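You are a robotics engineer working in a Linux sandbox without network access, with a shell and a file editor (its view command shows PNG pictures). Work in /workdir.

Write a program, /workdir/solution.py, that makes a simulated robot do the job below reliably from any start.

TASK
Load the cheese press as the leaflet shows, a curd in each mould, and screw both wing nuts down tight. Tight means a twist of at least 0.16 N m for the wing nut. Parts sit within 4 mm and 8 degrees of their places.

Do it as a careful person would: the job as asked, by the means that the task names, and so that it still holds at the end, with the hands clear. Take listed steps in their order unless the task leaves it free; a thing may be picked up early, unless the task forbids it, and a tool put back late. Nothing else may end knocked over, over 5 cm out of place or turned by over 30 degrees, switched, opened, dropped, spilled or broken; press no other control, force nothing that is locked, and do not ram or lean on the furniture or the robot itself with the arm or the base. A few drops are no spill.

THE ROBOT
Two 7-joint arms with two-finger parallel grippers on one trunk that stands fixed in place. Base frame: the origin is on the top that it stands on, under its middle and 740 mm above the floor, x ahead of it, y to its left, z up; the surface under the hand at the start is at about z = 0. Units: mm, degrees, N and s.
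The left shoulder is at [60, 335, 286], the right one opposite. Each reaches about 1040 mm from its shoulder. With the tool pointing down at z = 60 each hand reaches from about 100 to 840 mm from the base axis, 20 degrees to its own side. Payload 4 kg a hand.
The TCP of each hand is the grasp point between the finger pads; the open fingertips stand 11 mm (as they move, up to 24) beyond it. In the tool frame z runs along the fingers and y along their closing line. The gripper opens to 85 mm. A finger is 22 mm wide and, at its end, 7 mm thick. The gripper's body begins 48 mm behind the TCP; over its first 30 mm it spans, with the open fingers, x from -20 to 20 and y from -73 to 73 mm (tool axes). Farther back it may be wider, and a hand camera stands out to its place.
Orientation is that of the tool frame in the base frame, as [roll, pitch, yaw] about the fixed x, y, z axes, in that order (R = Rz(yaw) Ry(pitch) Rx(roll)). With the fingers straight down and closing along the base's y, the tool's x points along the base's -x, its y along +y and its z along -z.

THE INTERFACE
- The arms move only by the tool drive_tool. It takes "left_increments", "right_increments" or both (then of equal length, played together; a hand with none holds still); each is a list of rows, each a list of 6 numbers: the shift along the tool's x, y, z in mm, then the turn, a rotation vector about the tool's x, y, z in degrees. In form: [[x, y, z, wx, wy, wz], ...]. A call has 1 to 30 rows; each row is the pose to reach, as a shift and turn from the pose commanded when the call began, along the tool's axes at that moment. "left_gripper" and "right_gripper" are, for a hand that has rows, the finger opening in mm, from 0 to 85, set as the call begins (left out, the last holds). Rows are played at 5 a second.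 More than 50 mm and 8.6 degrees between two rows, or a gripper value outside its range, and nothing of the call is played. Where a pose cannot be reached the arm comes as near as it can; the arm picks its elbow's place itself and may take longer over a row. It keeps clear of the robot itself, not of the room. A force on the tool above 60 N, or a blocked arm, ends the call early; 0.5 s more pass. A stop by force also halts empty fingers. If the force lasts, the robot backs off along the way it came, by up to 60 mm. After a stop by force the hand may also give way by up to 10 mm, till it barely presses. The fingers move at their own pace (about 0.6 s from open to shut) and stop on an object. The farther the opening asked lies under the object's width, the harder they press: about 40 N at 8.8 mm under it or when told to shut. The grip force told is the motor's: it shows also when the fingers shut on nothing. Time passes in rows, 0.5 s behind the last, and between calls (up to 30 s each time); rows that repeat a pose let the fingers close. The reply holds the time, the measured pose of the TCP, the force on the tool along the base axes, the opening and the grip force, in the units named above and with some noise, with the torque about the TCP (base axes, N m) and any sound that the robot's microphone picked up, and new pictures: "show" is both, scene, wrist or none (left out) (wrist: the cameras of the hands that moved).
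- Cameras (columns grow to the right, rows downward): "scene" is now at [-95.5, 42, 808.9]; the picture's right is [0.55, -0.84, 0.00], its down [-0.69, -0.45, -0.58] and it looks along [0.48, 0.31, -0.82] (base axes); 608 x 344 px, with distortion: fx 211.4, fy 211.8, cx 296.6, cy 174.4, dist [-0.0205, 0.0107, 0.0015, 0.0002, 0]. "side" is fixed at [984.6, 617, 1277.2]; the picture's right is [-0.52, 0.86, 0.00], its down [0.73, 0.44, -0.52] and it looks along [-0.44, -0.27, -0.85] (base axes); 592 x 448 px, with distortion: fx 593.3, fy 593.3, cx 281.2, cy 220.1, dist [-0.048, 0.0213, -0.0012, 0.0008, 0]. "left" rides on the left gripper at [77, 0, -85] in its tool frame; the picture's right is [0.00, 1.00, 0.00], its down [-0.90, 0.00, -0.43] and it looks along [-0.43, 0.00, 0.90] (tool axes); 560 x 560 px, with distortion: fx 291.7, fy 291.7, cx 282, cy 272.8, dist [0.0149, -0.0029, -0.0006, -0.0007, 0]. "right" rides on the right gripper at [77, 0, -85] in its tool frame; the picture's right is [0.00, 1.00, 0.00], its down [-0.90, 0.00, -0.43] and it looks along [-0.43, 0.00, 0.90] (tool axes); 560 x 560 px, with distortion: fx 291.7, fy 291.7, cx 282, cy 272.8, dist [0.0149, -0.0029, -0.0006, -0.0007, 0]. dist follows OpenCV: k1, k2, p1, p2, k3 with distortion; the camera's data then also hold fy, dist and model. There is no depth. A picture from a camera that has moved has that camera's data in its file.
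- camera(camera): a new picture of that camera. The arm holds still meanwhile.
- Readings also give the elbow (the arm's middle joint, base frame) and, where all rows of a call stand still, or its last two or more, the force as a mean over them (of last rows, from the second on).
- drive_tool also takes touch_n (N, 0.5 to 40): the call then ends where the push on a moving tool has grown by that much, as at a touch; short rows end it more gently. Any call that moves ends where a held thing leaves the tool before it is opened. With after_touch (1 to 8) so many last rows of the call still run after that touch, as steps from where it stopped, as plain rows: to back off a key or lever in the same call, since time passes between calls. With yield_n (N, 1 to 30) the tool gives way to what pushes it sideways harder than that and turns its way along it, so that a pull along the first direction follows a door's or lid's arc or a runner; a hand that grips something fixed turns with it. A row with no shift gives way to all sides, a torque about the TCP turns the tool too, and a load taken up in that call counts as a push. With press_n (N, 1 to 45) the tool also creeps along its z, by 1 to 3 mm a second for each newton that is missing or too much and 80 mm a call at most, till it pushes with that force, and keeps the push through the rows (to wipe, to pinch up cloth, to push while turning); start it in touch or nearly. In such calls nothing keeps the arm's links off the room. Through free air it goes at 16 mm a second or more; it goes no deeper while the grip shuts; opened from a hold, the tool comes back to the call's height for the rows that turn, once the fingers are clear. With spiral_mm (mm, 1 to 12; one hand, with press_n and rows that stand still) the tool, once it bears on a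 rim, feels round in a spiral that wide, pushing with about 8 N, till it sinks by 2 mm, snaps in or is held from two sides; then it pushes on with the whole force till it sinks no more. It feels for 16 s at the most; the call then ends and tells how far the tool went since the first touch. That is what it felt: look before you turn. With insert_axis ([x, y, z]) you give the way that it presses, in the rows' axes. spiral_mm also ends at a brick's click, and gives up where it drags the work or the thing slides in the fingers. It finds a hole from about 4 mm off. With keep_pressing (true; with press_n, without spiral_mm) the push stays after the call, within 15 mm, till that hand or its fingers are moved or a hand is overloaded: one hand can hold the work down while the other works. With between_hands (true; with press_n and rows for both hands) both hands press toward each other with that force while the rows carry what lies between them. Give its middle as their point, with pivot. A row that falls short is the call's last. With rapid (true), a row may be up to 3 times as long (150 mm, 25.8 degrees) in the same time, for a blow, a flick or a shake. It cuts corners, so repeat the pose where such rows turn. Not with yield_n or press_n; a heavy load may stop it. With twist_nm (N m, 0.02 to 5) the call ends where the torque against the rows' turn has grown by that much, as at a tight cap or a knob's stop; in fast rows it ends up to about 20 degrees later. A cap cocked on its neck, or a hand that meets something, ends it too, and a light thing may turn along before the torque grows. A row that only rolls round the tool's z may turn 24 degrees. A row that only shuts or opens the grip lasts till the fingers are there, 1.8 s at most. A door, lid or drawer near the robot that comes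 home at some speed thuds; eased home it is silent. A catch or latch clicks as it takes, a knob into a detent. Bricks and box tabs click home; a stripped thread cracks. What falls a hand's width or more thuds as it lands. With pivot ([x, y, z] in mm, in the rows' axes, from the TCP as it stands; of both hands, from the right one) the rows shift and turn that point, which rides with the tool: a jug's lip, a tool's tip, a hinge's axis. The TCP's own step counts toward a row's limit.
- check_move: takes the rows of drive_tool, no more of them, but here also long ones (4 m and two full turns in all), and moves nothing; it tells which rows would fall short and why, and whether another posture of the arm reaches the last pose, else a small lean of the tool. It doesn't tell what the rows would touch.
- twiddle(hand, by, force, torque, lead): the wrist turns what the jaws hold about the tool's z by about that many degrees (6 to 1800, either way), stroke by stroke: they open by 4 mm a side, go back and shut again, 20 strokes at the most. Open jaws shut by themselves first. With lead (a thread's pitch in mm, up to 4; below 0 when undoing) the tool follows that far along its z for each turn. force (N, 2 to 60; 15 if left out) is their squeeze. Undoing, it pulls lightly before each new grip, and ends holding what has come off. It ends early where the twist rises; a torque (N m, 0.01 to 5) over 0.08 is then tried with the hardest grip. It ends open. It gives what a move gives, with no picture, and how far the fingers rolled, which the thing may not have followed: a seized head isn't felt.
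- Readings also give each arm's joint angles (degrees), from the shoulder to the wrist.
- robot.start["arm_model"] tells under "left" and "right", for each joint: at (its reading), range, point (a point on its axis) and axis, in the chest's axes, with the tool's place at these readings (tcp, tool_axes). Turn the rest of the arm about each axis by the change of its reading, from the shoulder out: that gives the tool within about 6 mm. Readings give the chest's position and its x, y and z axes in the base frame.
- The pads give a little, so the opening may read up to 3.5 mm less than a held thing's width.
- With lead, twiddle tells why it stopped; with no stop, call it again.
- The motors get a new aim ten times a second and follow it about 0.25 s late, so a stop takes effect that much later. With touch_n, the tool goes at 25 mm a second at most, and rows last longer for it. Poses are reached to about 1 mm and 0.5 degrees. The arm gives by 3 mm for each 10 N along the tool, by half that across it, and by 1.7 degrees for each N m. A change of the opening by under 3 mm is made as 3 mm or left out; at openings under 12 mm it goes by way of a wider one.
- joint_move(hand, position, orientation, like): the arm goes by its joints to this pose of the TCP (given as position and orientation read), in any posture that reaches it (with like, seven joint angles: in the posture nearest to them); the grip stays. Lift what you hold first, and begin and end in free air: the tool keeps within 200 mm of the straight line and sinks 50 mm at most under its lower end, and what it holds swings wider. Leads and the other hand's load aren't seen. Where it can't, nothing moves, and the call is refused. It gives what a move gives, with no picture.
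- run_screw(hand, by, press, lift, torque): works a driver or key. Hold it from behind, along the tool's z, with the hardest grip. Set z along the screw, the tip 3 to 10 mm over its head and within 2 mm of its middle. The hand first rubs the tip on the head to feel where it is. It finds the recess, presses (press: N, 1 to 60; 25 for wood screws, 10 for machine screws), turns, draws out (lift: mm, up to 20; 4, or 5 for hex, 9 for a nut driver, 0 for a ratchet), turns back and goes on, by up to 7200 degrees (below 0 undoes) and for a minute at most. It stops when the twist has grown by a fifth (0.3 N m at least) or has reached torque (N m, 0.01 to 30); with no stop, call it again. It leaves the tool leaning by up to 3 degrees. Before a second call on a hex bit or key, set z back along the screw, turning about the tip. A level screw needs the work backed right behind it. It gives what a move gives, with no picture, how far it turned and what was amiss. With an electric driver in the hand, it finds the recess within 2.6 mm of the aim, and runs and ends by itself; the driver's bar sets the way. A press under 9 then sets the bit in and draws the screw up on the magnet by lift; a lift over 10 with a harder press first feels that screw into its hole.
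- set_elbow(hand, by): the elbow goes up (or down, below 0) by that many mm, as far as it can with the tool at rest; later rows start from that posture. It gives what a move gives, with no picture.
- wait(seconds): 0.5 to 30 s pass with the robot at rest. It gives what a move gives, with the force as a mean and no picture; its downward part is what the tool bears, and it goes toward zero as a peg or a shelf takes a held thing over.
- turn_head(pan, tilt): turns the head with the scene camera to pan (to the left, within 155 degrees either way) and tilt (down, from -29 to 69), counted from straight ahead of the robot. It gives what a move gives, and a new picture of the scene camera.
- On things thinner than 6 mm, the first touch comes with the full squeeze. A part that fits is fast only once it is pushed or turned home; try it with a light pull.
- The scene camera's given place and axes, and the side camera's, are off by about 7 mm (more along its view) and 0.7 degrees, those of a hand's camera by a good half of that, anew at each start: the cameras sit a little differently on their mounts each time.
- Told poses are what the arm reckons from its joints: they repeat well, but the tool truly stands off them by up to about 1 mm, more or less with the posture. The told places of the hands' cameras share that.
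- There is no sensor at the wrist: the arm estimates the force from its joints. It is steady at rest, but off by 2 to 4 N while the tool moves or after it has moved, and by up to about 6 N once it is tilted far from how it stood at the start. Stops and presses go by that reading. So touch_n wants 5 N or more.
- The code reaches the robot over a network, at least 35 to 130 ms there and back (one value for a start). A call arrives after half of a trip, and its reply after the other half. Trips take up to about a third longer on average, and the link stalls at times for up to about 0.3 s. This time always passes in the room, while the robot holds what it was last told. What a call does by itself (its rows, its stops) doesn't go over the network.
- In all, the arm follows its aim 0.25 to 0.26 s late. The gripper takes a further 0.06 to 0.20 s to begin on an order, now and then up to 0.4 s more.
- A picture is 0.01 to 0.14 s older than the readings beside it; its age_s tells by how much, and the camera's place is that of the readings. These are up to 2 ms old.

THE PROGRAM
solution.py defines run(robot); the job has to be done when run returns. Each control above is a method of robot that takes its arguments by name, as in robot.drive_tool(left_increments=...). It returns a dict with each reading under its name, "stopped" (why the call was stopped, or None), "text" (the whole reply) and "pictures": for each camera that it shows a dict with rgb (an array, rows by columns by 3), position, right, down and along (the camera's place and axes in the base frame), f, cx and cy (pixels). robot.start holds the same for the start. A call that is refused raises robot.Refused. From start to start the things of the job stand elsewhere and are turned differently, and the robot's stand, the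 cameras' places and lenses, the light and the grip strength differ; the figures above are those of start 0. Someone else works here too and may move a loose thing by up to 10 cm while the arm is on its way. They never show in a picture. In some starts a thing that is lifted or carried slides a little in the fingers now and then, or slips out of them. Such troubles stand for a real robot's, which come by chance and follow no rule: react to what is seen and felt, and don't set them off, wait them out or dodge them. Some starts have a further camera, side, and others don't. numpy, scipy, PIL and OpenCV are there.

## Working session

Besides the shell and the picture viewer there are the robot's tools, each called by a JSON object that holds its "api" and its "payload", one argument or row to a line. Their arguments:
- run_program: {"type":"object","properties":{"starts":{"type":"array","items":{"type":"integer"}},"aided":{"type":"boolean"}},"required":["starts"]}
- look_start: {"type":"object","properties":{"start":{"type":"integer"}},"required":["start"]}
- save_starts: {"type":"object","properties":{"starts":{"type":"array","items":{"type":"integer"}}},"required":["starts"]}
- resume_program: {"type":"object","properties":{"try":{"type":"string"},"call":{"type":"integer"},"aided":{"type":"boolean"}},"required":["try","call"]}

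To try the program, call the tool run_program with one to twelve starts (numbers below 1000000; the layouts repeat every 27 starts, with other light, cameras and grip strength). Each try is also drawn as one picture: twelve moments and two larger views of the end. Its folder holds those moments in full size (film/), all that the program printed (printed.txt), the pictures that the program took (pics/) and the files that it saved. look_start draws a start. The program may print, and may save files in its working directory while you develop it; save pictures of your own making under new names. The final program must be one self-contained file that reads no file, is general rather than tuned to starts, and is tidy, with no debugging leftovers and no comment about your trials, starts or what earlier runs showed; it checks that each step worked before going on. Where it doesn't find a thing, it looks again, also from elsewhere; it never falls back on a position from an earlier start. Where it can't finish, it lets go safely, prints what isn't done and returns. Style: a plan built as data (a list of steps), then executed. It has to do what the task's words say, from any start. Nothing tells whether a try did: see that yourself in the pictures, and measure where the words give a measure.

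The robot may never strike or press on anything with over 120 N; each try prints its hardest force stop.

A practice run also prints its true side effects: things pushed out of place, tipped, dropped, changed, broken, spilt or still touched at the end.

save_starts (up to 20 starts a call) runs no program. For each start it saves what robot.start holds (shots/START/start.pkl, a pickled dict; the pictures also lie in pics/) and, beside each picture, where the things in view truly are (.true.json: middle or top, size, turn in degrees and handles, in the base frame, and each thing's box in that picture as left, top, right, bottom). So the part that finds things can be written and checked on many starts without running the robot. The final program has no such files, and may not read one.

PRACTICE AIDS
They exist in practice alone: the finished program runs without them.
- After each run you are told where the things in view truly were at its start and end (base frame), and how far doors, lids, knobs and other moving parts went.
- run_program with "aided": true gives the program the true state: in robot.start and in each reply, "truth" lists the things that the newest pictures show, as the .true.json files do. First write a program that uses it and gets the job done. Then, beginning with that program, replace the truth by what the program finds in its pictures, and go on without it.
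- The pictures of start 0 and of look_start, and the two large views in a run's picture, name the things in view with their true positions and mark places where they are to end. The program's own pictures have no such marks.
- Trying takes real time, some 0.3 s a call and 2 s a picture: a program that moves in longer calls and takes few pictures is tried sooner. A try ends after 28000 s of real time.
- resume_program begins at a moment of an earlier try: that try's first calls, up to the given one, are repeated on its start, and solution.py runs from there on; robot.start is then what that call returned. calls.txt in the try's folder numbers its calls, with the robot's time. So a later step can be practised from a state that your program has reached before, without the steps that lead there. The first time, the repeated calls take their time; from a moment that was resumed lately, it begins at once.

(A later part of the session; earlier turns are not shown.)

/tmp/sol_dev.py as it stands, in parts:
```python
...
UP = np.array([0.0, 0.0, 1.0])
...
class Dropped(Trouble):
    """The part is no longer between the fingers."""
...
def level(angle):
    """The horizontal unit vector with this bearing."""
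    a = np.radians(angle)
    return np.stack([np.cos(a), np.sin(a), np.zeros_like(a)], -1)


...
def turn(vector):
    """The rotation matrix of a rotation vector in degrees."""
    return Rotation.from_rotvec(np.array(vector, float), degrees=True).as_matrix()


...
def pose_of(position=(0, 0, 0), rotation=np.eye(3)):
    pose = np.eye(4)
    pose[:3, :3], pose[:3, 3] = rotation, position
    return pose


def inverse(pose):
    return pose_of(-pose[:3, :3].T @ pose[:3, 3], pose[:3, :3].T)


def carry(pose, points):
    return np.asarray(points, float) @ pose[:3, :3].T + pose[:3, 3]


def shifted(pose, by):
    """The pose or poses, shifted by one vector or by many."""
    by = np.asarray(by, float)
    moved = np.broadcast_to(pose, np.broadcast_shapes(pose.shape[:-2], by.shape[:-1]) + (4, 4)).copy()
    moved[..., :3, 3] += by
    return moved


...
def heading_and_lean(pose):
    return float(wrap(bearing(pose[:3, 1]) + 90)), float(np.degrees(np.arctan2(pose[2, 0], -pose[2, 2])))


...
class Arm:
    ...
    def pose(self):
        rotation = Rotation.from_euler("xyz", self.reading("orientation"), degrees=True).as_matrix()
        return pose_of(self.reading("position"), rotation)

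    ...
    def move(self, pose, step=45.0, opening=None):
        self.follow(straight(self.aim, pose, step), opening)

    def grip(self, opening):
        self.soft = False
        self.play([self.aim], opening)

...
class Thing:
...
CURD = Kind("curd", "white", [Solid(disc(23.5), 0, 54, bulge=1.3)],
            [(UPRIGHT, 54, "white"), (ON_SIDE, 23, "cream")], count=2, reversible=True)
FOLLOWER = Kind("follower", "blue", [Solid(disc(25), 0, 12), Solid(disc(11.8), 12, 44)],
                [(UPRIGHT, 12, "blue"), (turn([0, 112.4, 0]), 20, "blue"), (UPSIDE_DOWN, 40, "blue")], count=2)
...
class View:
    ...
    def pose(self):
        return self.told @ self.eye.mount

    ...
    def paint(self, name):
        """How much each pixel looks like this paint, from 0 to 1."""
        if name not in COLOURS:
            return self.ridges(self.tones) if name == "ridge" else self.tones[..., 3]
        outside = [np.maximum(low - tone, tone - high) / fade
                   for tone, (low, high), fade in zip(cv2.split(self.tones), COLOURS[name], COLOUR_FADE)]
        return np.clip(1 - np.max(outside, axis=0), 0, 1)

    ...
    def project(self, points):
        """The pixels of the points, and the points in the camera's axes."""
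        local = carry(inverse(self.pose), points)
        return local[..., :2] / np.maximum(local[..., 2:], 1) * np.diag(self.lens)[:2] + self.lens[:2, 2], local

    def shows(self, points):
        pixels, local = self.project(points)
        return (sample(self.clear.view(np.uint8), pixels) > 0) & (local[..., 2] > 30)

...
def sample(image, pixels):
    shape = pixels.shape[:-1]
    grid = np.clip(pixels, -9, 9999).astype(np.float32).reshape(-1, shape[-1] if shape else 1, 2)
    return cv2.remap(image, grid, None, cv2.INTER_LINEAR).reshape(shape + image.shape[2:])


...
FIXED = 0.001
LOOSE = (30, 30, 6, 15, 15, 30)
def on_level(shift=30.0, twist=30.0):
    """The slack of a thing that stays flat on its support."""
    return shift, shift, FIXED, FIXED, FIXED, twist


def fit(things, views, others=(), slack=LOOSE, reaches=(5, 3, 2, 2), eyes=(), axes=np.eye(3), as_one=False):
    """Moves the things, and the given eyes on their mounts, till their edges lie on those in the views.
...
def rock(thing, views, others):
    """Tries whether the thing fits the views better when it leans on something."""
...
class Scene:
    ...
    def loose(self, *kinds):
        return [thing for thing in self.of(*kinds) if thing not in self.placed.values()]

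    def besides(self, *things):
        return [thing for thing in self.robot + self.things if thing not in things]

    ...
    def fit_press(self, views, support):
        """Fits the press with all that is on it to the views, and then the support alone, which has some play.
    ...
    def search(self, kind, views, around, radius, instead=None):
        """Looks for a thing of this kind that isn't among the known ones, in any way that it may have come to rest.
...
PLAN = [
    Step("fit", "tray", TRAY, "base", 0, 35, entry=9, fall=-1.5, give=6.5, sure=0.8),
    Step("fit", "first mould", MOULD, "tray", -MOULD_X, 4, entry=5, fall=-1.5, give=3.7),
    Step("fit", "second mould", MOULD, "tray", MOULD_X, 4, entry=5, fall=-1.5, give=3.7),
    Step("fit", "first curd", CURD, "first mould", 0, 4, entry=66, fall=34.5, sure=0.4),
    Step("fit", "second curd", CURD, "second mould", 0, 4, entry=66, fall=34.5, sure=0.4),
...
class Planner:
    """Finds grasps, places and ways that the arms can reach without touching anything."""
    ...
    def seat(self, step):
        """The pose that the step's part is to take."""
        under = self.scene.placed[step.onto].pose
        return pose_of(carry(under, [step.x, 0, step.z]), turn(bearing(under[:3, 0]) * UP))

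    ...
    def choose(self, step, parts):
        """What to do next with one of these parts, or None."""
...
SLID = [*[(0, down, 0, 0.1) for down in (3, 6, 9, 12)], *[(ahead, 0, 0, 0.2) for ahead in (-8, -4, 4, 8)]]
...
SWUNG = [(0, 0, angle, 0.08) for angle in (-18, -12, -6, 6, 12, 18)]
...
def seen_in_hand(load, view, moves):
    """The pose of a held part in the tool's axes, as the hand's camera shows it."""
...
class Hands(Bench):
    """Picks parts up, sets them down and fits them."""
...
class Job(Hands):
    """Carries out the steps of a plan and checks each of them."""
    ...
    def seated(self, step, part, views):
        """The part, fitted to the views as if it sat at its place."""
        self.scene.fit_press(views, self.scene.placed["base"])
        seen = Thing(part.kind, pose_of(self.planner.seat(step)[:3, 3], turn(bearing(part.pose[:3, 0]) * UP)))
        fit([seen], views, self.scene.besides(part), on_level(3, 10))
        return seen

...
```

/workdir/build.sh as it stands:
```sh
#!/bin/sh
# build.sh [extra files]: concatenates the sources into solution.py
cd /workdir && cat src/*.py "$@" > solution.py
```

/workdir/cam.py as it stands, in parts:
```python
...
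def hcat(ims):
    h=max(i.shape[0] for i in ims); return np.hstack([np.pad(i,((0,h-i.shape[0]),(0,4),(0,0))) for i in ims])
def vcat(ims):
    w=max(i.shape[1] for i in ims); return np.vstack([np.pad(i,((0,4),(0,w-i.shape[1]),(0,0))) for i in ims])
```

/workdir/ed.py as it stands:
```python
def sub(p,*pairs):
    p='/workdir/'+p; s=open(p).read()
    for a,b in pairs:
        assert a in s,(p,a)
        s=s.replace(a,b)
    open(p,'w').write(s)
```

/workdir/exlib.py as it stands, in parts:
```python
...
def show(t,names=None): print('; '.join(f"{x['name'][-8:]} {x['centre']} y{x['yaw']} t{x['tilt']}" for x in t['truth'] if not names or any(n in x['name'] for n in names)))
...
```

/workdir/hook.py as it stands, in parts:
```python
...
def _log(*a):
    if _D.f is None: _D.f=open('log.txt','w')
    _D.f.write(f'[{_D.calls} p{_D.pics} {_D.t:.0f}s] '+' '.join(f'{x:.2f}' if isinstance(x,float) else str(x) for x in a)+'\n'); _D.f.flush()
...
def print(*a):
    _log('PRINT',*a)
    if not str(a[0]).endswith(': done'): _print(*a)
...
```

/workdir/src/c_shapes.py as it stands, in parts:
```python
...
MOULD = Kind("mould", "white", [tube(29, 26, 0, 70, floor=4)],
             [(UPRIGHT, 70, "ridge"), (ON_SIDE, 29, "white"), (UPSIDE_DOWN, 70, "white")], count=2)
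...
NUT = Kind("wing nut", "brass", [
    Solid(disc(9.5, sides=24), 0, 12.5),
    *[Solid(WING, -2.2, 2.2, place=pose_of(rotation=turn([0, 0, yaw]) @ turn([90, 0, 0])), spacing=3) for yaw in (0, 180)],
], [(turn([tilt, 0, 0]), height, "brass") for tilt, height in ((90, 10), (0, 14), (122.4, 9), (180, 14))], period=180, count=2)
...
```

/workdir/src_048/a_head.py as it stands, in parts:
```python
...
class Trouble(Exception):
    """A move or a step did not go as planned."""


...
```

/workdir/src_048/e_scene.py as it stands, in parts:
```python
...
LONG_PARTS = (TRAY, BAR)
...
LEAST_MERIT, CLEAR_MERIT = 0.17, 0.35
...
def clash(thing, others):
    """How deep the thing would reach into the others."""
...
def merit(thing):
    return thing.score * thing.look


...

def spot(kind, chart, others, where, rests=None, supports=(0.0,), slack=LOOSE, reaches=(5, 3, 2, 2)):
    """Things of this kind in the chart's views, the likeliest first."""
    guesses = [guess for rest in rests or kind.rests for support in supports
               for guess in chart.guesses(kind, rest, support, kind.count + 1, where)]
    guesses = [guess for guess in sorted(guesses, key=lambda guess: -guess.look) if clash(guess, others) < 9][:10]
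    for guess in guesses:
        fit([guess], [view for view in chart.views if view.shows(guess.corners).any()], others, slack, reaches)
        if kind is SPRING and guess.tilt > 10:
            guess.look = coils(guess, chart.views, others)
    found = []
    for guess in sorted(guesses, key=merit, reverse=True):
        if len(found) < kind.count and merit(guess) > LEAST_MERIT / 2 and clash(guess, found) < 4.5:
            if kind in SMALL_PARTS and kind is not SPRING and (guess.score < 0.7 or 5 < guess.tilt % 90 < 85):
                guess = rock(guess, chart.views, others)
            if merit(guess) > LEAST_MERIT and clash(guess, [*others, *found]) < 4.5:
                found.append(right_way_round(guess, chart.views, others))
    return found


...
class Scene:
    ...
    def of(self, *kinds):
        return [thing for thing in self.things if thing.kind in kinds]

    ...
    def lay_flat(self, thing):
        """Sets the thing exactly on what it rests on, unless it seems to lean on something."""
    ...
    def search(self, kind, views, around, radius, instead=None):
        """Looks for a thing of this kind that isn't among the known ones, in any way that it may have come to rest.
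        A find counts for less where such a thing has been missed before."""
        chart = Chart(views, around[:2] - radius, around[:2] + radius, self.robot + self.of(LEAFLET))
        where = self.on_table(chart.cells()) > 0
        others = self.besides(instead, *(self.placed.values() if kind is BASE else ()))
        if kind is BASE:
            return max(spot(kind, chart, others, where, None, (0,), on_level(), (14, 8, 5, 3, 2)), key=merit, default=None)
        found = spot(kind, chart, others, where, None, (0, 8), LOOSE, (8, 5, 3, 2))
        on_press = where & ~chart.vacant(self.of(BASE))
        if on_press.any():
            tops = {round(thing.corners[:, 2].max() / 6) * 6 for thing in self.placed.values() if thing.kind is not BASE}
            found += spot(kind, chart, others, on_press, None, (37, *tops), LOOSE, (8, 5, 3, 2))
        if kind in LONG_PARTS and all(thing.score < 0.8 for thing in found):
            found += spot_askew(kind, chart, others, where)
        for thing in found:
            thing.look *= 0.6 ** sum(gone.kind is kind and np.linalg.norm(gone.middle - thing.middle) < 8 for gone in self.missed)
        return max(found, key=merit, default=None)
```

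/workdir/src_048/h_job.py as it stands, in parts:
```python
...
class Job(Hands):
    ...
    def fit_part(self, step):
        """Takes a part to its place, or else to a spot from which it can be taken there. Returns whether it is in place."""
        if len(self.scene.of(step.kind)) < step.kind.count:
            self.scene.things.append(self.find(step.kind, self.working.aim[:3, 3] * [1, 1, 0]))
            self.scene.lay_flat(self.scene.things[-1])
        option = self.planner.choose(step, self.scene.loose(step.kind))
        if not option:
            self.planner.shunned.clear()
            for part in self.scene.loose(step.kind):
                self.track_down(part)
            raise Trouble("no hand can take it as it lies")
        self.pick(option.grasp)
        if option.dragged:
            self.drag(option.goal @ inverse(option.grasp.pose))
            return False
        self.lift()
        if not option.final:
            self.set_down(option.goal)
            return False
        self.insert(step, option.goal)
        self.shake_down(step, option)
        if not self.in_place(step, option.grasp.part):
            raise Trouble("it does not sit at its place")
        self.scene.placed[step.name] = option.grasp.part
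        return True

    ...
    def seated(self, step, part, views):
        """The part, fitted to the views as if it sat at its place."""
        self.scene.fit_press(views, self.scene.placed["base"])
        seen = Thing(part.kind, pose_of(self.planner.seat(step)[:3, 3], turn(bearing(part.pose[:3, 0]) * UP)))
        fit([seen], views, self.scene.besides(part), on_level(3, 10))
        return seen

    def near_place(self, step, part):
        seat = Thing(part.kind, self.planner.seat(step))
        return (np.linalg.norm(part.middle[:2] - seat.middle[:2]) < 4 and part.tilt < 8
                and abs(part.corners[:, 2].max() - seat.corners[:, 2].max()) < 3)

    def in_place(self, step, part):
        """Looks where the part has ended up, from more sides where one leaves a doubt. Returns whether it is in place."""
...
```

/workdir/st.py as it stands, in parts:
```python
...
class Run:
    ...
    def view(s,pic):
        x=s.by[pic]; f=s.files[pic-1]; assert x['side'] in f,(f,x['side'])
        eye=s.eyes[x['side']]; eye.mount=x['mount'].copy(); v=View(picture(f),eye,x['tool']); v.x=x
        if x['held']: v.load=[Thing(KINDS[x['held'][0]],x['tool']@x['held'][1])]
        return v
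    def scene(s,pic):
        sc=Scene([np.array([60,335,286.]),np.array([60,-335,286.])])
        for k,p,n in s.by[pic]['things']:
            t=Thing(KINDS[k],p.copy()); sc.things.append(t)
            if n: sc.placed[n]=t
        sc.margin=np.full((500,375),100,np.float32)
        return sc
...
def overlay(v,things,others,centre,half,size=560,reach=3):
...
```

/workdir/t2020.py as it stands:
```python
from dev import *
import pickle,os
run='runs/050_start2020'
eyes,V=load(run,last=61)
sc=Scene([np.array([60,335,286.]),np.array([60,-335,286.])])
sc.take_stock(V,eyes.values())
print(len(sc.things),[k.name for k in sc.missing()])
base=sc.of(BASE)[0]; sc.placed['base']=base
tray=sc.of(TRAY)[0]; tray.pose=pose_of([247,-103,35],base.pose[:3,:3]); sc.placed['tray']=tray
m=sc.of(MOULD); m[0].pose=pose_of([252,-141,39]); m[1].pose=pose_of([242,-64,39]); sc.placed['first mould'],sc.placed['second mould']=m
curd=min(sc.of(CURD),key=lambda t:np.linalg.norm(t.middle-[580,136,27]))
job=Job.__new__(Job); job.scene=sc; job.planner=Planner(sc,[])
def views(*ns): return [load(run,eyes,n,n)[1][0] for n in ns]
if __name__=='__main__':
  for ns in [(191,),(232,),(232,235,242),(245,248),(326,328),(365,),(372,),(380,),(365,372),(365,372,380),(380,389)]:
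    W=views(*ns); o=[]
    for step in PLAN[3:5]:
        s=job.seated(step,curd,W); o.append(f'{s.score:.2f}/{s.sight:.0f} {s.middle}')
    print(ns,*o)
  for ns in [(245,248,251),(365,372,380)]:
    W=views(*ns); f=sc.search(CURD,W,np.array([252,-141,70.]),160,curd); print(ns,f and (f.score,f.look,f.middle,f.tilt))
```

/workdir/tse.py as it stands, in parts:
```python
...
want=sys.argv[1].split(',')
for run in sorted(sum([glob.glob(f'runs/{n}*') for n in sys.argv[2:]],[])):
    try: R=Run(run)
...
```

```bash
cd /workdir && python3 - <<'E'
import glob,re
import numpy as np
S=[];H=[]
for f in sorted(glob.glob('runs/0[34]*/log.txt')):
    step=''
    for l in open(f):
        if '=====' in l: step=l.split('=====')[1].strip()
        if 'curd' in step and ' seated ' in l:
            a=l.split(' seated ')[1].split(); S.append((float(a[1]),int(a[0]),f[5:18],l.split('err')[-1].strip()[:40]))
        if 'curd' in step and ('lower' in l or 'OFFER' in l) and f[5:8] in('044','045','046'):
            m=re.search(r'\} (-?[\d.]+)',l)
            if not m or abs(float(m[1]))>1: H.append((f[5:18],l.strip()[:100]))
print(len(S)); [print(s) for s in sorted(S)[:24]]
[print(h) for h in H[:30]]
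E
cat > t2.py <<'E'
from t2020 import *
from st import overlay
step=PLAN[3]; ims=[]
for ns in [(232,),(232,235,242),(245,248),(326,328),(365,),(372,),(365,372,380)]:
    W=views(*ns); s=job.seated(step,curd,W); others=sc.besides(curd)
    p=replace(s,pose=shifted(s.pose,(step.entry-3)*UP)); fit([p],W,others,LOOSE,(8,5,3,2)); q=rock(p,W,others)
    print(ns,f'{s.score:.2f} perched {p.score:.2f} {p.middle} {p.tilt:.0f} rock {q.score:.2f} {q.middle} {q.tilt:.0f}')
    if len(ns)==3 and ns[0]==232: ims+=[overlay(v,[q],others,q.middle,70,400) for v in W]
v=views(217)[0]
a=np.radians(25.5); cam=pose_of([77,0,-85],np.array([[0,1,0],[-np.cos(a),0,-np.sin(a)],[-np.sin(a),0,np.cos(a)]]).T)
v.tool=v.told@inverse(cam); print(v.tool[:3,3],heading_and_lean(v.tool))
sc.fit_press([v],m[0]); print('mould',m[0].middle)
c=Thing(CURD,pose_of([*v.tool[:2,3],43+34.5+step.over]))
ims.append(overlay(v,[c,m[0]],[],c.middle,110,400))
print('as planned',c.pose[:3,3])
load_=Thing(CURD,inverse(v.tool)@c.pose)
for mv in (SLID,SLID+SWUNG):
    h=Thing(CURD,v.tool@seen_in_hand(load_,v,mv)); print(h.pose[:3,3],h.tilt); ims.append(overlay(v,[h],[],c.middle,110,400))
cv2.imwrite('/tmp/m.png',vcat([hcat(ims[:3]),hcat(ims[3:])]))
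E
python3 t2.py
```

```text
179
(0.27, 1, '032_start76/l', '[-0.8  0.5 -0. ] ttilt 0')
(0.32, 1, '040_start119/', '[ 1.7 -1.8 -0. ] ttilt 180')
(0.34, 1, '040_start125/', '[1.  0.9 0. ] ttilt 180')
(0.34, 1, '046_start157/', '[-2.5 -0.2 -0. ] ttilt 0')
(0.34, 3, '040_start125/', '[0.8 1.1 0. ] ttilt 180')
(0.36, 1, '033_start1000', '[-1.6 -1.2 -0. ] ttilt 0')
(0.36, 1, '038_start98/l', '[-1.2 -0.3 -0. ] ttilt 0')
(0.39, 3, '038_start98/l', '[ 0.   0.3 -0. ] ttilt 0')
(0.42, 1, '041_start130/', '[-0.9 -0.4  0. ] ttilt 0')
(0.45, 1, '038_start102/', '[-1.5  0.3 -0. ] ttilt 0')
(0.46, 1, '032_start77/l', '[ 0.6 -2.  -0. ] ttilt 0')
(0.51, 1, '037_start59/l', '[-0.4 -0.2 -0. ] ttilt 0')
(0.51, 1, '041_start130/', '[-0.3  0.6 -0. ] ttilt 0')
(0.52, 3, '046_start157/', '[-2.1 -0.1 -0. ] ttilt 0')
(0.53, 1, '037_start59/l', '[ 0.  -0.6 -0. ] ttilt 0')
(0.53, 3, '033_start1000', '[-1.1 -0.9  0. ] ttilt 0')
(0.54, 1, '044_start138/', '[ 0.   1.2 -0. ] ttilt 0')
(0.54, 1, '045_start144/', '[ 0.2  0.4 -0. ] ttilt 0')
(0.54, 1, '045_start151/', '[ 0.1  0.6 -0. ] ttilt 0')
(0.55, 3, '040_start119/', '[ 0.5 -1.2 -0. ] ttilt 180')
(0.56, 1, '039_start110/', '[ 0.5 -0.5  0. ] ttilt 0')
(0.56, 1, '040_start118/', '[-0.8 -0.6 -0. ] ttilt 0')
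(0.56, 1, '040_start121/', '[ 0.5 -0.5 -0. ] ttilt 0')
(0.56, 1, '041_start126/', '[ 0.2  0.8 -0. ] ttilt 0')
18 []
(232,) 0.12 perched 0.23 [ 255.78 -144.59  131.69] 8 rock 0.24 [ 263.73 -149.47  131.79] 28
(232, 235, 242) 0.19 perched 0.33 [ 254.55 -143.53  128.1 ] 3 rock 0.34 [ 255.05 -143.92  127.04] 4
(245, 248) 0.19 perched 0.37 [ 251.64 -142.69  130.41] 3 rock 0.37 [ 251.64 -142.69  130.41] 3
(326, 328) 0.27 perched 0.24 [ 254.35 -142.7   133.78] 5 rock 0.24 [ 254.35 -142.7   133.78] 5
(365,) 0.64 perched 0.52 [ 252.03 -139.85  136.9 ] 2 rock 0.55 [ 252.22 -139.58  138.95] 3
(372,) 0.51 perched 0.32 [ 253.18 -135.83  144.01] 3 rock 0.33 [ 252.79 -135.    147.59] 3
(365, 372, 380) 0.65 perched 0.28 [ 251.68 -139.7   136.2 ] 2 rock 0.28 [ 251.68 -139.7   136.2 ] 2
[ 251.93 -143.86  189.22] (-38.83841895461933, -0.01544006275765005)
mould [ 252.24 -140.69   74.  ]
as planned [ 251.93 -143.86  134.  ]
[ 251.61 -143.84  134.  ] 0.011091833784726068
[ 251.61 -143.84  134.  ] 0.011091833784726068
```

View /tmp/m.png

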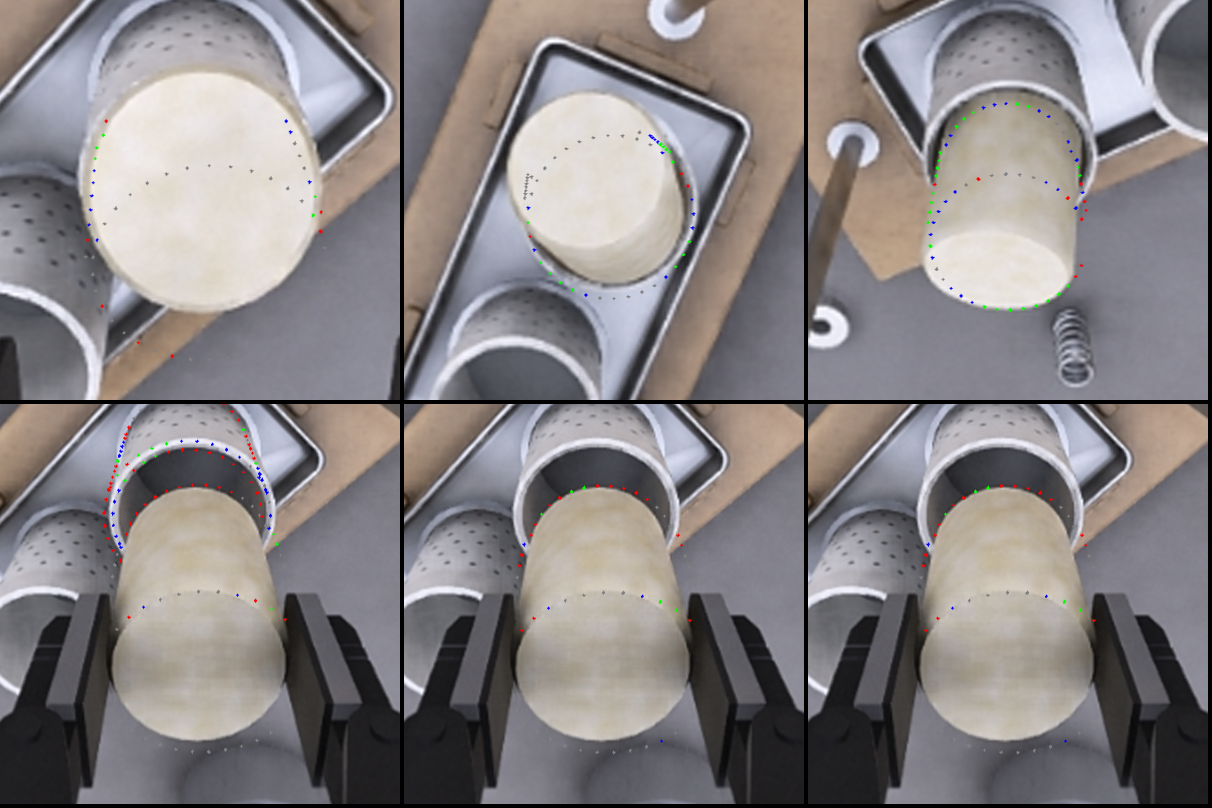

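```bash
cd /workdir && cat > t3.py <<'E'
from t2020 import *
import st
def rim(mould,W):
    out=[]
    for r,z in ((27.5,70),(10,58)):
        pts=carry(mould.pose,r*level(np.arange(0,360,10))+z*UP); a=[];b=[]
        for v in W:
            ok=v.shows(pts); a+=list(sample(v.paint('cream'),v.project(pts)[0])[ok]); b+=list(sample(v.tones,v.project(pts)[0])[ok,2])
        out+= [np.mean(a),np.mean(b)]
    mm=replace(mould); fit([mm],W,[],on_level(.3,FIXED),(2,2)); return np.array(out+[mm.score])
step=PLAN[3]
for ns in [(191,),(232,),(235,),(242,),(232,235,242),(245,248),(326,),(328,),(365,),(372,),(365,372,380)]:
    W=views(*ns); s=job.seated(step,curd,W); print(ns,f'{s.score:.2f}',rim(m[0],W))
A=[]
for run in sorted(sum([glob.glob(f'runs/{n}*') for n in ('038','039','040','041','044','045','046')],[])):
    try: R=st.Run(run)
    except Exception: continue
    for x in R.S:
        if x['by'][0]!='in_place' or 'curd' not in x['step']: continue
        p=x['pic']; step=[s for s in PLAN if s.name==x['step']][0]; s2=R.scene(p); V=[R.view(p)]
        j=Job.__new__(Job); j.scene=s2; j.planner=Planner(s2,[]); seat=j.planner.seat(step)
        part=min(s2.loose(step.kind),key=lambda t:np.linalg.norm(t.pose[:3,3]-seat[:3,3]))
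        s=j.seated(step,part,V); A.append([s.score,*rim(s2.placed[step.onto],V)])
A=np.array(A); print(len(A)); print(np.percentile(A,[0,2,10,50,90,98,100],axis=0)); print(A[A[:,0]<.5])
E
python3 t3.py
```

```text
18 []
(191,) 0.00 [ 0.23 -0.03  0.   -0.02  0.35]
(232,) 0.15 [ 0.91 -0.1   1.   -0.1   0.25]
(235,) 0.24 [ 0.5  -0.05  1.   -0.1   0.4 ]
(242,) 0.20 [ 0.52 -0.07  1.   -0.15  0.5 ]
(232, 235, 242) 0.20 [ 0.66 -0.08  1.   -0.12  0.4 ]
(245, 248) 0.19 [ 0.61 -0.07  0.97 -0.14  0.47]
(326,) 0.25 [ 0.81 -0.08  1.   -0.1   0.41]
(328,) 0.30 [ 0.74 -0.09  1.   -0.1   0.23]
(365,) 0.65 [ 0.07 -0.02  1.   -0.09  0.87]
(372,) 0.51 [ 0.17 -0.03  1.   -0.09  0.72]
(365, 372, 380) 0.65 [ 0.18 -0.03  1.   -0.09  0.81]
130
[[ 0.32  0.   -0.09  0.91 -0.12  0.3 ]
 [ 0.35  0.   -0.06  0.96 -0.11  0.4 ]
 [ 0.56  0.05 -0.05  0.99 -0.11  0.68]
 [ 0.63  0.28 -0.03  1.   -0.1   0.74]
 [ 0.69  0.63 -0.02  1.   -0.09  0.8 ]
 [ 0.73  0.86 -0.01  1.   -0.08  0.81]
 [ 0.74  1.   -0.    1.   -0.08  0.86]]
[[ 0.45  0.28 -0.03  1.   -0.1   0.77]
 [ 0.36  0.33 -0.04  1.   -0.1   0.8 ]
 [ 0.32  0.23 -0.03  1.   -0.09  0.72]
 [ 0.34  0.04 -0.02  1.   -0.1   0.8 ]
 [ 0.42  0.4  -0.04  1.   -0.1   0.78]
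 [ 0.34  0.12 -0.03  1.   -0.09  0.78]]
```

```bash
cd /workdir && grep -n "^class Thing" -B1 -A14 src/c_shapes.py; python3 - <<'E'
from ed import sub
sub('src/e_scene.py',('''def spot(kind, chart''','''def curd_in(mould, views, others):
    """A curd, fitted to the views as if it lay in the mould. That counts for less where the mould's rim doesn't show."""
    curd, mould = Thing(CURD, shifted(mould.pose, 4 * UP)), replace(mould)
    fit([curd], views, others, on_level(3, 10))
    fit([mould], views, (), on_level(1.5, FIXED), (4, 3, 2))
    return replace(curd, score=curd.score * min(1, mould.score / 0.7))


def curd_on(mould, views, others):
    """A curd, fitted to the views as if it had caught on the mould's rim."""
    tries = [Thing(CURD, pose_of(mould.pose[:3, 3] + 66 * UP, turn(tilt))) for tilt in 14 * level(np.arange(0, 360, 45))]
    for curd in tries:
        fit([curd], views, others, LOOSE, (8, 5, 3, 2))
        curd.look = curd.score
    return max(tries, key=merit)


def spot(kind, chart'''),
('''        if kind in LONG_PARTS and all(thing.score < 0.8 for thing in found):
''','''        if kind is CURD:
            curds = [way(mould, views, others) for mould in self.of(MOULD) for way in (curd_in, curd_on)]
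            found += [curd for curd in curds if merit(curd) > LEAST_MERIT and clash(curd, others) < 4.5]
        if kind in LONG_PARTS and all(thing.score < 0.8 for thing in found):
'''))
sub('src/h_job.py',('''        self.scene.fit_press(views, self.scene.placed["base"])
        seen =''','''        self.scene.fit_press(views, self.scene.placed["base"])
        if step.kind is CURD:
            return curd_in(self.scene.placed[step.onto], views, self.scene.besides(part))
        seen ='''),
('''        option = self.planner.choose(step, self.scene.loose(step.kind))
''','''        for part in self.scene.loose(step.kind):        # a part that got away may have fallen into its place
            if step.kind is not NUT and self.near_place(step, part) and self.in_place(step, part):
                self.scene.placed[step.name] = part
                return True
        option = self.planner.choose(step, self.scene.loose(step.kind))
'''))
E
cat > t3.py <<'E'
from t2020 import *
import st
step=PLAN[3]; others=sc.besides(curd)
for ns in [(191,),(232,),(235,),(242,),(232,235,242),(245,248,251),(326,),(328,),(365,),(372,),(365,372,380),(435,437,439,441,443,445,448,450,452,454)]:
    W=views(*ns); s=job.seated(step,curd,W); o=[curd_on(x,W,others) for x in m]
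    print(ns,f'in {s.score:.2f} clash {clash(s,others):.1f}',*[f'on {c.score:.2f} {c.middle} {c.tilt:.0f} clash {clash(c,others):.1f}' for c in o])
    if len(ns)>2:
        f=sc.search(CURD,W,np.array([252,-141,70.]),160,curd); print('   search',f and (round(merit(f),2),f.middle,round(f.tilt)), f and sc.lay_flat(f), f and job.near_place(step,f))
A=[]
for run in sorted(sum([glob.glob(f'runs/{n}*') for n in ('032','033','037','038','039','040','041','044','045','046')],[])):
    try: R=st.Run(run)
    except Exception: continue
    for x in R.S:
        if x['by'][0]!='in_place' or 'curd' not in x['step']: continue
        p=x['pic']; step=[s for s in PLAN if s.name==x['step']][0]; s2=R.scene(p); V=[R.view(p)]
        j=Job.__new__(Job); j.scene=s2; j.planner=Planner(s2,[]); seat=j.planner.seat(step)
        part=min(s2.loose(step.kind),key=lambda t:np.linalg.norm(t.pose[:3,3]-seat[:3,3]))
        s=j.seated(step,part,V); A.append(s.score)
print(len(A),np.sort(A)[:16])
E
python3 t3.py
```

```text
136-@dataclass(eq=False)
137:class Thing:
138-    kind: Kind
139-    pose: np.ndarray
140-    score: float = 0.0      # the share of its edges that the pictures show
141-    look: float = 1.0       # how well its paint and outline matched in the search
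142-    sight: float = 0.0      # how many points on its edges the pictures could show
143-
144-    @property
145-    def middle(self):
146-        return carry(self.pose, self.kind.middle)
147-
148-    @property
149-    def axis(self):
150-        return self.pose[:3, 2]
151-
18 []
(191,) in 0.01 clash 22.6 on 0.27 [ 253.16 -140.73  130.85] 19 clash 1.1 on 0.27 [247.2  -56.36 127.21] 15 clash 1.5
(232,) in 0.06 clash 21.8 on 0.44 [ 258.93 -147.21  127.2 ] 13 clash 0.6 on 0.16 [252.57 -80.75 138.72] 7 clash -0.4
(235,) in 0.12 clash 20.1 on 0.51 [ 257.35 -146.58  137.4 ] 15 clash -1.0 on 0.55 [248.29 -76.31 137.69] 19 clash 1.2
(242,) in 0.14 clash 21.7 on 0.80 [ 259.39 -146.31  119.28] 23 clash -1.0 on 0.34 [227.09 -70.03 133.73] 16 clash 1.0
(232, 235, 242) in 0.12 clash 21.3 on 0.52 [ 256.75 -145.23  126.65] 19 clash -1.0 on 0.16 [249.82 -71.07 133.45] 11 clash 1.3
   search (np.float64(0.27), array([ 256.75, -145.23,  126.65]), 19) False False
(245, 248, 251) in 0.14 clash 23.0 on 0.85 [ 255.81 -145.18  124.34] 24 clash 0.8 on 0.21 [250.53 -62.92 127.97] 16 clash 0.8
   search (np.float64(0.72), array([ 255.81, -145.18,  124.34]), 24) False False
(326,) in 0.14 clash 22.8 on 0.71 [ 257.69 -146.74  127.68] 20 clash -0.3 on 0.30 [244.93 -73.45 129.41] 19 clash 1.5
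(328,) in 0.16 clash 22.5 on 0.35 [ 259.5  -146.61  132.23] 15 clash -1.0 on 0.16 [244.3  -76.41 138.07] 10 clash 1.3
(365,) in 0.62 clash 22.6 on 0.44 [ 261.45 -139.95  126.98] 6 clash 1.3 on 0.59 [245.35 -76.78 137.08] 17 clash 1.4
(372,) in 0.52 clash 22.4 on 0.37 [ 253.42 -132.44  132.55] 11 clash 1.4 on 0.54 [237.67 -57.01 138.97] 13 clash 0.0
(365, 372, 380) in 0.61 clash 22.4 on 0.31 [ 248.31 -138.17  128.71] 17 clash 0.6 on 0.29 [237.54 -63.45 134.63] 20 clash 0.9
   search None None None
(435, 437, 439, 441, 443, 445, 448, 450, 452, 454) in 0.61 clash 22.6 on 0.25 [ 256.94 -137.14  128.6 ] 10 clash -0.2 on 0.17 [243.   -69.32 133.85] 5 clash 1.2
   search None None None
173 [0.25 0.34 0.34 0.34 0.36 0.37 0.44 0.44 0.45 0.5  0.53 0.53 0.53 0.54 0.54 0.55]
```

```bash
cd /workdir && python3 - <<'E'
from ed import sub
sub('src/e_scene.py',('''            found += [curd for curd in curds if merit(curd) > LEAST_MERIT and clash(curd, others) < 4.5]
''','''            known = [other for other in others if other.kind is CURD]
            found += [curd for curd in curds if merit(curd) > LEAST_MERIT and clash(curd, known) < 4.5]
'''))
E
sed -i 's/^for run in sorted.*/for run in []:/' t3.py; python3 t3.py | grep search; sed -n '/^@dataclass(eq=False)\nclass Grasp/,+3p' src/f_plan.py; sed -n '132,327p' src/f_plan.py; cat drop.py
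```

```text
   search (np.float64(0.27), array([ 256.75, -145.23,  126.65]), 19) False False
   search (np.float64(0.72), array([ 255.81, -145.18,  124.34]), 24) False False
   search (np.float64(0.61), array([ 252.54, -139.72,   70.  ]), 0) True True
   search (np.float64(0.61), array([ 252.59, -140.05,   70.  ]), 0) True True

@dataclass
class Grasp:
    arm: Arm
    part: Thing
    pose: np.ndarray
    held: np.ndarray        # the part's pose in the tool's axes
    hold: Hold
    opening: float
    cost: float = 0.0

    @property
    def lean(self):
        """The tool's lean when the part stands upright."""
        return float(np.degrees(np.arctan2(self.held[0, 2], -self.held[2, 2])))

    @property
    def load(self):
        """The part, with its place told in the tool's axes."""
        return Thing(self.part.kind, self.held)

    @property
    def release(self):
        return max(15, self.hold.width + 9)

    @property
    def depth(self):
        """From how high the fingers go down beside the part."""
        return self.part.corners[:, 2].max() - self.pose[2, 3] + fingertip(self.opening) + 10

    def following(self, before):
        """The grasp for the part as it is seen now, planned when it was thought to lie at `before`."""
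        old, new = replace(self.part, pose=before), self.part
        pointer = 2 if 50 < new.tilt < 150 else 0
        yaw = wrap(bearing(new.pose[:3, pointer]) - bearing(before[:3, pointer])) if pointer or new.kind.period else 0
        if np.linalg.norm(new.middle - old.middle) > 6 or abs(yaw) > 12 or old.axis @ new.axis < 0.97:
            raise Trouble("it lies otherwise than was thought")
        return replace(self, pose=nudged(self.pose, old.middle, np.r_[new.middle - old.middle, 0, 0, yaw]))


@dataclass
class Carry:
    """A grasp, and the tool pose at which the part is then let go: at its place if final, else on the table."""
    grasp: Grasp
    goal: np.ndarray
    cost: float
    final: bool
    dragged: bool = False


def cheapest(options):
    return min(filter(None, options), key=lambda option: option.cost, default=None)


@contextmanager
def supposing(thing, pose):
    before, thing.pose = thing.pose, pose
    try:
        yield
    finally:
        thing.pose = before


class Planner:
    """Finds grasps, places and ways that the arms can reach without touching anything."""

    def __init__(self, scene, arms):
        self.scene, self.arms, self.shunned = scene, arms, []

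    def shun(self, arm, pose):
        self.shunned.append((arm, pose))

    def balls(self, arm, poses, opening):
        hand = hand_balls(opening)
        wrist, elbow = arm.wrist(poses), arm.posture(poses)[1]
        forearm = wrist[:, None] + np.linspace(0.2, 1, 5)[:, None] * (elbow - wrist)[:, None]
        upper_arm = elbow[:, None] + np.array([[0.22], [0.44]]) * (arm.shoulder - elbow)[:, None]
        centres = np.einsum("nij,mj->nmi", poses[:, :3, :3], hand[:, :3]) + poses[:, None, :3, 3]
        return np.concatenate([centres, forearm, upper_arm], 1), np.r_[hand[:, 3], 48, 48, 51, 56, 64, 62, 60]

    def room(self, arm, poses, opening, ignore=(), load=None, ignore_pads=(), margin=0.0):
        """For each pose, how far the hand and its load stay from everything beyond the least that they need."""
        poses = np.asarray(poses)
        centres, radii = self.balls(arm, poses.reshape(-1, 4, 4), opening)
        needs = radii + np.where(np.arange(len(radii)) < PADS, 0.3, 3.0)
        if load is not None:
            points, flat = carry(load.pose, load.kind.feelers), poses.reshape(-1, 4, 4)
            centres = np.concatenate([centres, np.einsum("nij,mj->nmi", flat[:, :3, :3], points) + flat[:, None, :3, 3]], 1)
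            needs = np.r_[needs, np.zeros(len(points))]
        room = (centres[..., 2] - needs).min(1) - margin
        low, high = centres.min(1) - 90, centres.max(1) + 90
        for thing in self.scene.besides(*ignore):
            corners = thing.corners
            near = np.flatnonzero(((low < corners.max(0)) & (high > corners.min(0))).all(1))
            first, extra = (PADS, -4) if thing in ignore_pads else (0, 5 if thing in self.scene.robot else margin)
            if len(near):
                gaps = thing.distance(centres[near, first:], 90.0) - needs[first:] - extra
                room[near] = np.minimum(room[near], gaps.min(1))
        for other in self.arms:
            if other is not arm:
                parked = other.parking[None]
                theirs, their_radii = self.balls(other, parked, 85)
                upper_arm = other.shoulder + np.linspace(0, 1, 8)[:, None] * (other.posture(parked)[1][0] - other.shoulder)
                theirs = np.r_[theirs[0, their_radii > 15], upper_arm]
                their_radii = np.r_[their_radii[their_radii > 15], np.full(8, 55)]
                big = np.flatnonzero(needs > 15)
                gaps = np.linalg.norm(centres[:, big, None] - theirs, axis=-1) - needs[big, None] - their_radii - 15
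                room = np.minimum(room, gaps.min((1, 2)))
        return np.minimum(room, 40).reshape(poses.shape[:-2])

    def rate(self, arm, poses, opening, lifts, **options):
        """What it costs to come straight down onto each pose; infinite where that can't be done."""
        columns = shifted(poses[:, None], np.array(lifts, float)[:, None] * UP)
        ease = arm.ease(columns).min(1)
        across = np.maximum(0, arm.posture(poses)[0][:, 0] - 72) / 12
        cost = np.where(ease > 0, np.maximum(0, 25 - ease) / 12 + across, np.inf)
        able = np.flatnonzero(ease > 0)
        if len(able):
            room = self.room(arm, columns[able], opening, **options)
            cost[able] += np.where(room.min(1) > 0, np.maximum(0, 7 - room[:, 1:].min(1)) / 5, np.inf)
        for other, pose in self.shunned:
            if other is arm:
                alike = (np.einsum("nij,ij->n", poses[:, :3, :3], pose[:3, :3]) > 2.8)
                cost += 2.5 * (alike & (np.linalg.norm(poses[:, :2, 3] - pose[:2, 3], axis=1) < 25))
        return cost

    def grasp_at(self, arm, part, heading, lean, spot):
        """The grasp with this heading and lean; the closing fingers set the part square to them."""
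        ahead, closing = level(heading), level(heading - 90)
        square = swing(part.axis, unit(part.axis - closing * (part.axis @ closing)))
        pose = nudged(part.pose, carry(part.pose, part.kind.middle + [*spot, 0]), np.r_[0, 0, 0, square])
        pressed_down = max(0, part.middle[2] - carry(pose, part.kind.middle)[2])
        slant = np.degrees(np.arctan2(pose[:3, 2] @ ahead, pose[2, 2]))
        if part.tilt < 50:
            hold = UPRIGHT_HOLDS[part.kind]
            forward, height = pad_place(lean + slant, hold.low, hold.high, hold.width)
            position = carry(pose, [*spot, height]) + forward * np.cross(pose[:3, 2], closing)
        else:
            hold = LYING_HOLDS[part.kind]
            position = lying_grip(part, carry(pose, [0, 0, (hold.low + hold.high) / 2]), heading, lean, hold.width)
        tool = tool_pose(position, heading, lean)
        return Grasp(arm, part, tool, inverse(tool) @ pose, hold, min(85, hold.width + (20 if part.kind is TRAY else 15)),
                     (np.linalg.norm(square) / 8) ** 2 + pressed_down)

    def headings(self, part):
        if part.kind.period and part.tilt < 50:
            return bearing(part.pose[:3, 0]) + np.array([0, 180])
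        around = bearing(part.axis) + np.arange(0, 360, 15)
        return around[np.abs(level(around - 90) @ part.axis) < 0.15]

    def grasps(self, arm, part, leans=LEANS, along=0.0):
        """All grasps of this part that the arm can take, so far along it from its middle."""
        holds = UPRIGHT_HOLDS if part.tilt < 50 else LYING_HOLDS
        if part.kind not in holds or np.linalg.norm(part.middle - arm.shoulder) > 1050:
            return []
        ways = [part, part.reversed()] if part.kind.reversible and part.tilt >= 50 else [part]
        grasps = []
        for way in ways:
            for heading in self.headings(way):
                slant = np.degrees(np.arctan2(way.axis @ level(heading), way.axis[2])) if way.tilt < 50 else 0
                grasps += [replace(self.grasp_at(arm, way, heading, lean - slant, (along, side)), part=part)
                           for lean in leans for side in holds[part.kind].sides]
        return self.affordable(grasps, part)

    def rough_grasps(self, arm, part):
        """The grasps of a toppled part by its outline, from any side. They serve to take it out into the open."""
        grasps = []
        for twist in range(0, 360, 30) if part.tilt >= 50 or part.kind is NUT else ():
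            heading = bearing(part.axis if 30 < part.tilt < 150 else part.pose[:3, 1]) + twist
            across = (part.corners - part.middle) @ level(heading - 90)
            width, middle = np.ptp(across), part.middle + (across.min() + across.max()) / 2 * level(heading - 90)
            hold, options = Hold(width, width - 5 if part.kind is CURD else 0, 0, 0, 0), []
            for lean, ahead in product(LEANS[:9], (0, -4, 4)) if width < 76 else ():
                tool = tool_pose(lying_grip(part, middle + ahead * level(heading), heading, lean, width), heading, lean)
                cost = (4 if twist % 90 else 1.5) + abs(ahead) / 4
                options.append(Grasp(arm, part, tool, inverse(tool) @ part.pose, hold, min(85, width + 15), cost))
            grasps += self.affordable(options, part)
        return grasps

    def affordable(self, grasps, part):
        """Adds to each grasp what its pose costs, and narrows the opening where room is scarce."""
        if not grasps:
            return []
        arm, hold, opening = grasps[0].arm, grasps[0].hold, grasps[0].opening
        poses = np.array([grasp.pose for grasp in grasps])
        cost = self.rate(arm, poses, opening, (0, 6, 15, 32, HOVER), ignore_pads=[part])
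        tight = np.flatnonzero(np.isinf(cost))
        if len(tight):
            cost[tight] = 1 + self.rate(arm, poses[tight], hold.width + 7, (0, 6, 15, 32, HOVER), ignore_pads=[part])
        able = np.flatnonzero(np.isfinite(cost))
        if len(able):
            cost[able[self.room(arm, poses[able], hold.width, ignore_pads=[part]) < 0]] = np.inf
        return [replace(grasp, opening=hold.width + 7 if i in tight else opening,
                        cost=grasp.cost + cost[i] + (heading_and_lean(grasp.pose)[1] / 40) ** 2 + 2 * arm.blind)
                for i, grasp in enumerate(grasps) if np.isfinite(cost[i])]


_travel=Bench.travel; _dropped=set(); _rng=np.random.default_rng()
def _t(self,arm,goal,opening=None):
    g=self.grasp
    if g and _D.step not in _dropped and sys._getframe(2).f_code.co_name=='fit_part' and _rng.uniform()<(.3 if g.part.kind in(NUT,CURD) else .5):
        _dropped.add(_D.step); poses=self.way_to(goal,g.hold.width); k=int(_rng.integers(3,10)); poses=poses[:k]
        far=poses
        tilt=_rng.uniform(0,7 if g.part.kind in(TRAY,BAR) else 22)*level(_rng.uniform(0,360)); end=nudged(far[-1],far[-1][:3,3],np.r_[0,0,0,tilt])
        arm.follow(far+straight(far[-1],end)); _log(' INJECT drop',g.part.kind.name,(arm.pose@g.held)[:3,3],tilt)
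        arm.grip(g.hold.width+14); arm.move(far[-1]); arm.grip(0) if 0 else 0
        raise Dropped('injected')
    elif g: _dropped.add(_D.step) if g.part.kind is not NUT else 0
    return _travel(self,arm,goal,opening)
Bench.travel=_t
```

```bash
cd /workdir && cat > drop3.py <<'E'

del PLAN[7:]
_hit=set(); _rng=np.random.default_rng()
_aim=Hands.take_aim
def _ta(self,step,goal,moves):
    goal=_aim(self,step,goal,moves)
    if step.kind in (CURD,FOLLOWER) and step.name not in _hit:
        _hit.add(step.name); u=_rng.uniform()
        if step.kind is CURD and u<.7:
            d=_rng.uniform(3.2,5)*level(_rng.uniform(0,360)); _log(' INJECT offset',d); return shifted(goal,d)
        if step.kind is CURD or u<.4:
            _log(' INJECT drop'); self.working.move(shifted(goal,step.over*UP)); self.working.grip(self.grasp.hold.width+14); raise Dropped('injected')
    return goal
Hands.take_aim=_ta
E
./build.sh hook.py drop3.py; sed -n '71,200p' hook.py
```

```text
_wrap(Arm,'play',None,lambda s,r,b,p,*a,**k:k.get('rest')==3 and sys._getframe(2).f_code.co_name=='start_thread' and _log('  rest',s.pose[:3,3],s.reading('ft_force')))
_wrap(Scene,'search',None,lambda s,r,b,kind,v,around,radius,*a:_log(' search',kind.name,len(v),radius,r and (r.middle,round(r.tilt),round(r.score,2),round(r.look,2),_err(r))))
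_co=Job.carry_out
def _co2(s):
    try: _co(s)
    except Trouble: raise
    except Exception: _log(traceback.format_exc()); _print(traceback.format_exc()[-600:]); raise
Job.carry_out=_co2
_run=run
def run(robot):
    t0=time.process_time()
    try: _run(robot)
    except Exception: _log(traceback.format_exc()); _print(traceback.format_exc()[-600:])
    finally:
        pickle.dump(_D.states,open('states.pkl','wb')); pickle.dump(_D.trail,open('trail.pkl','wb')); _log('END cpu',time.process_time()-t0)
```

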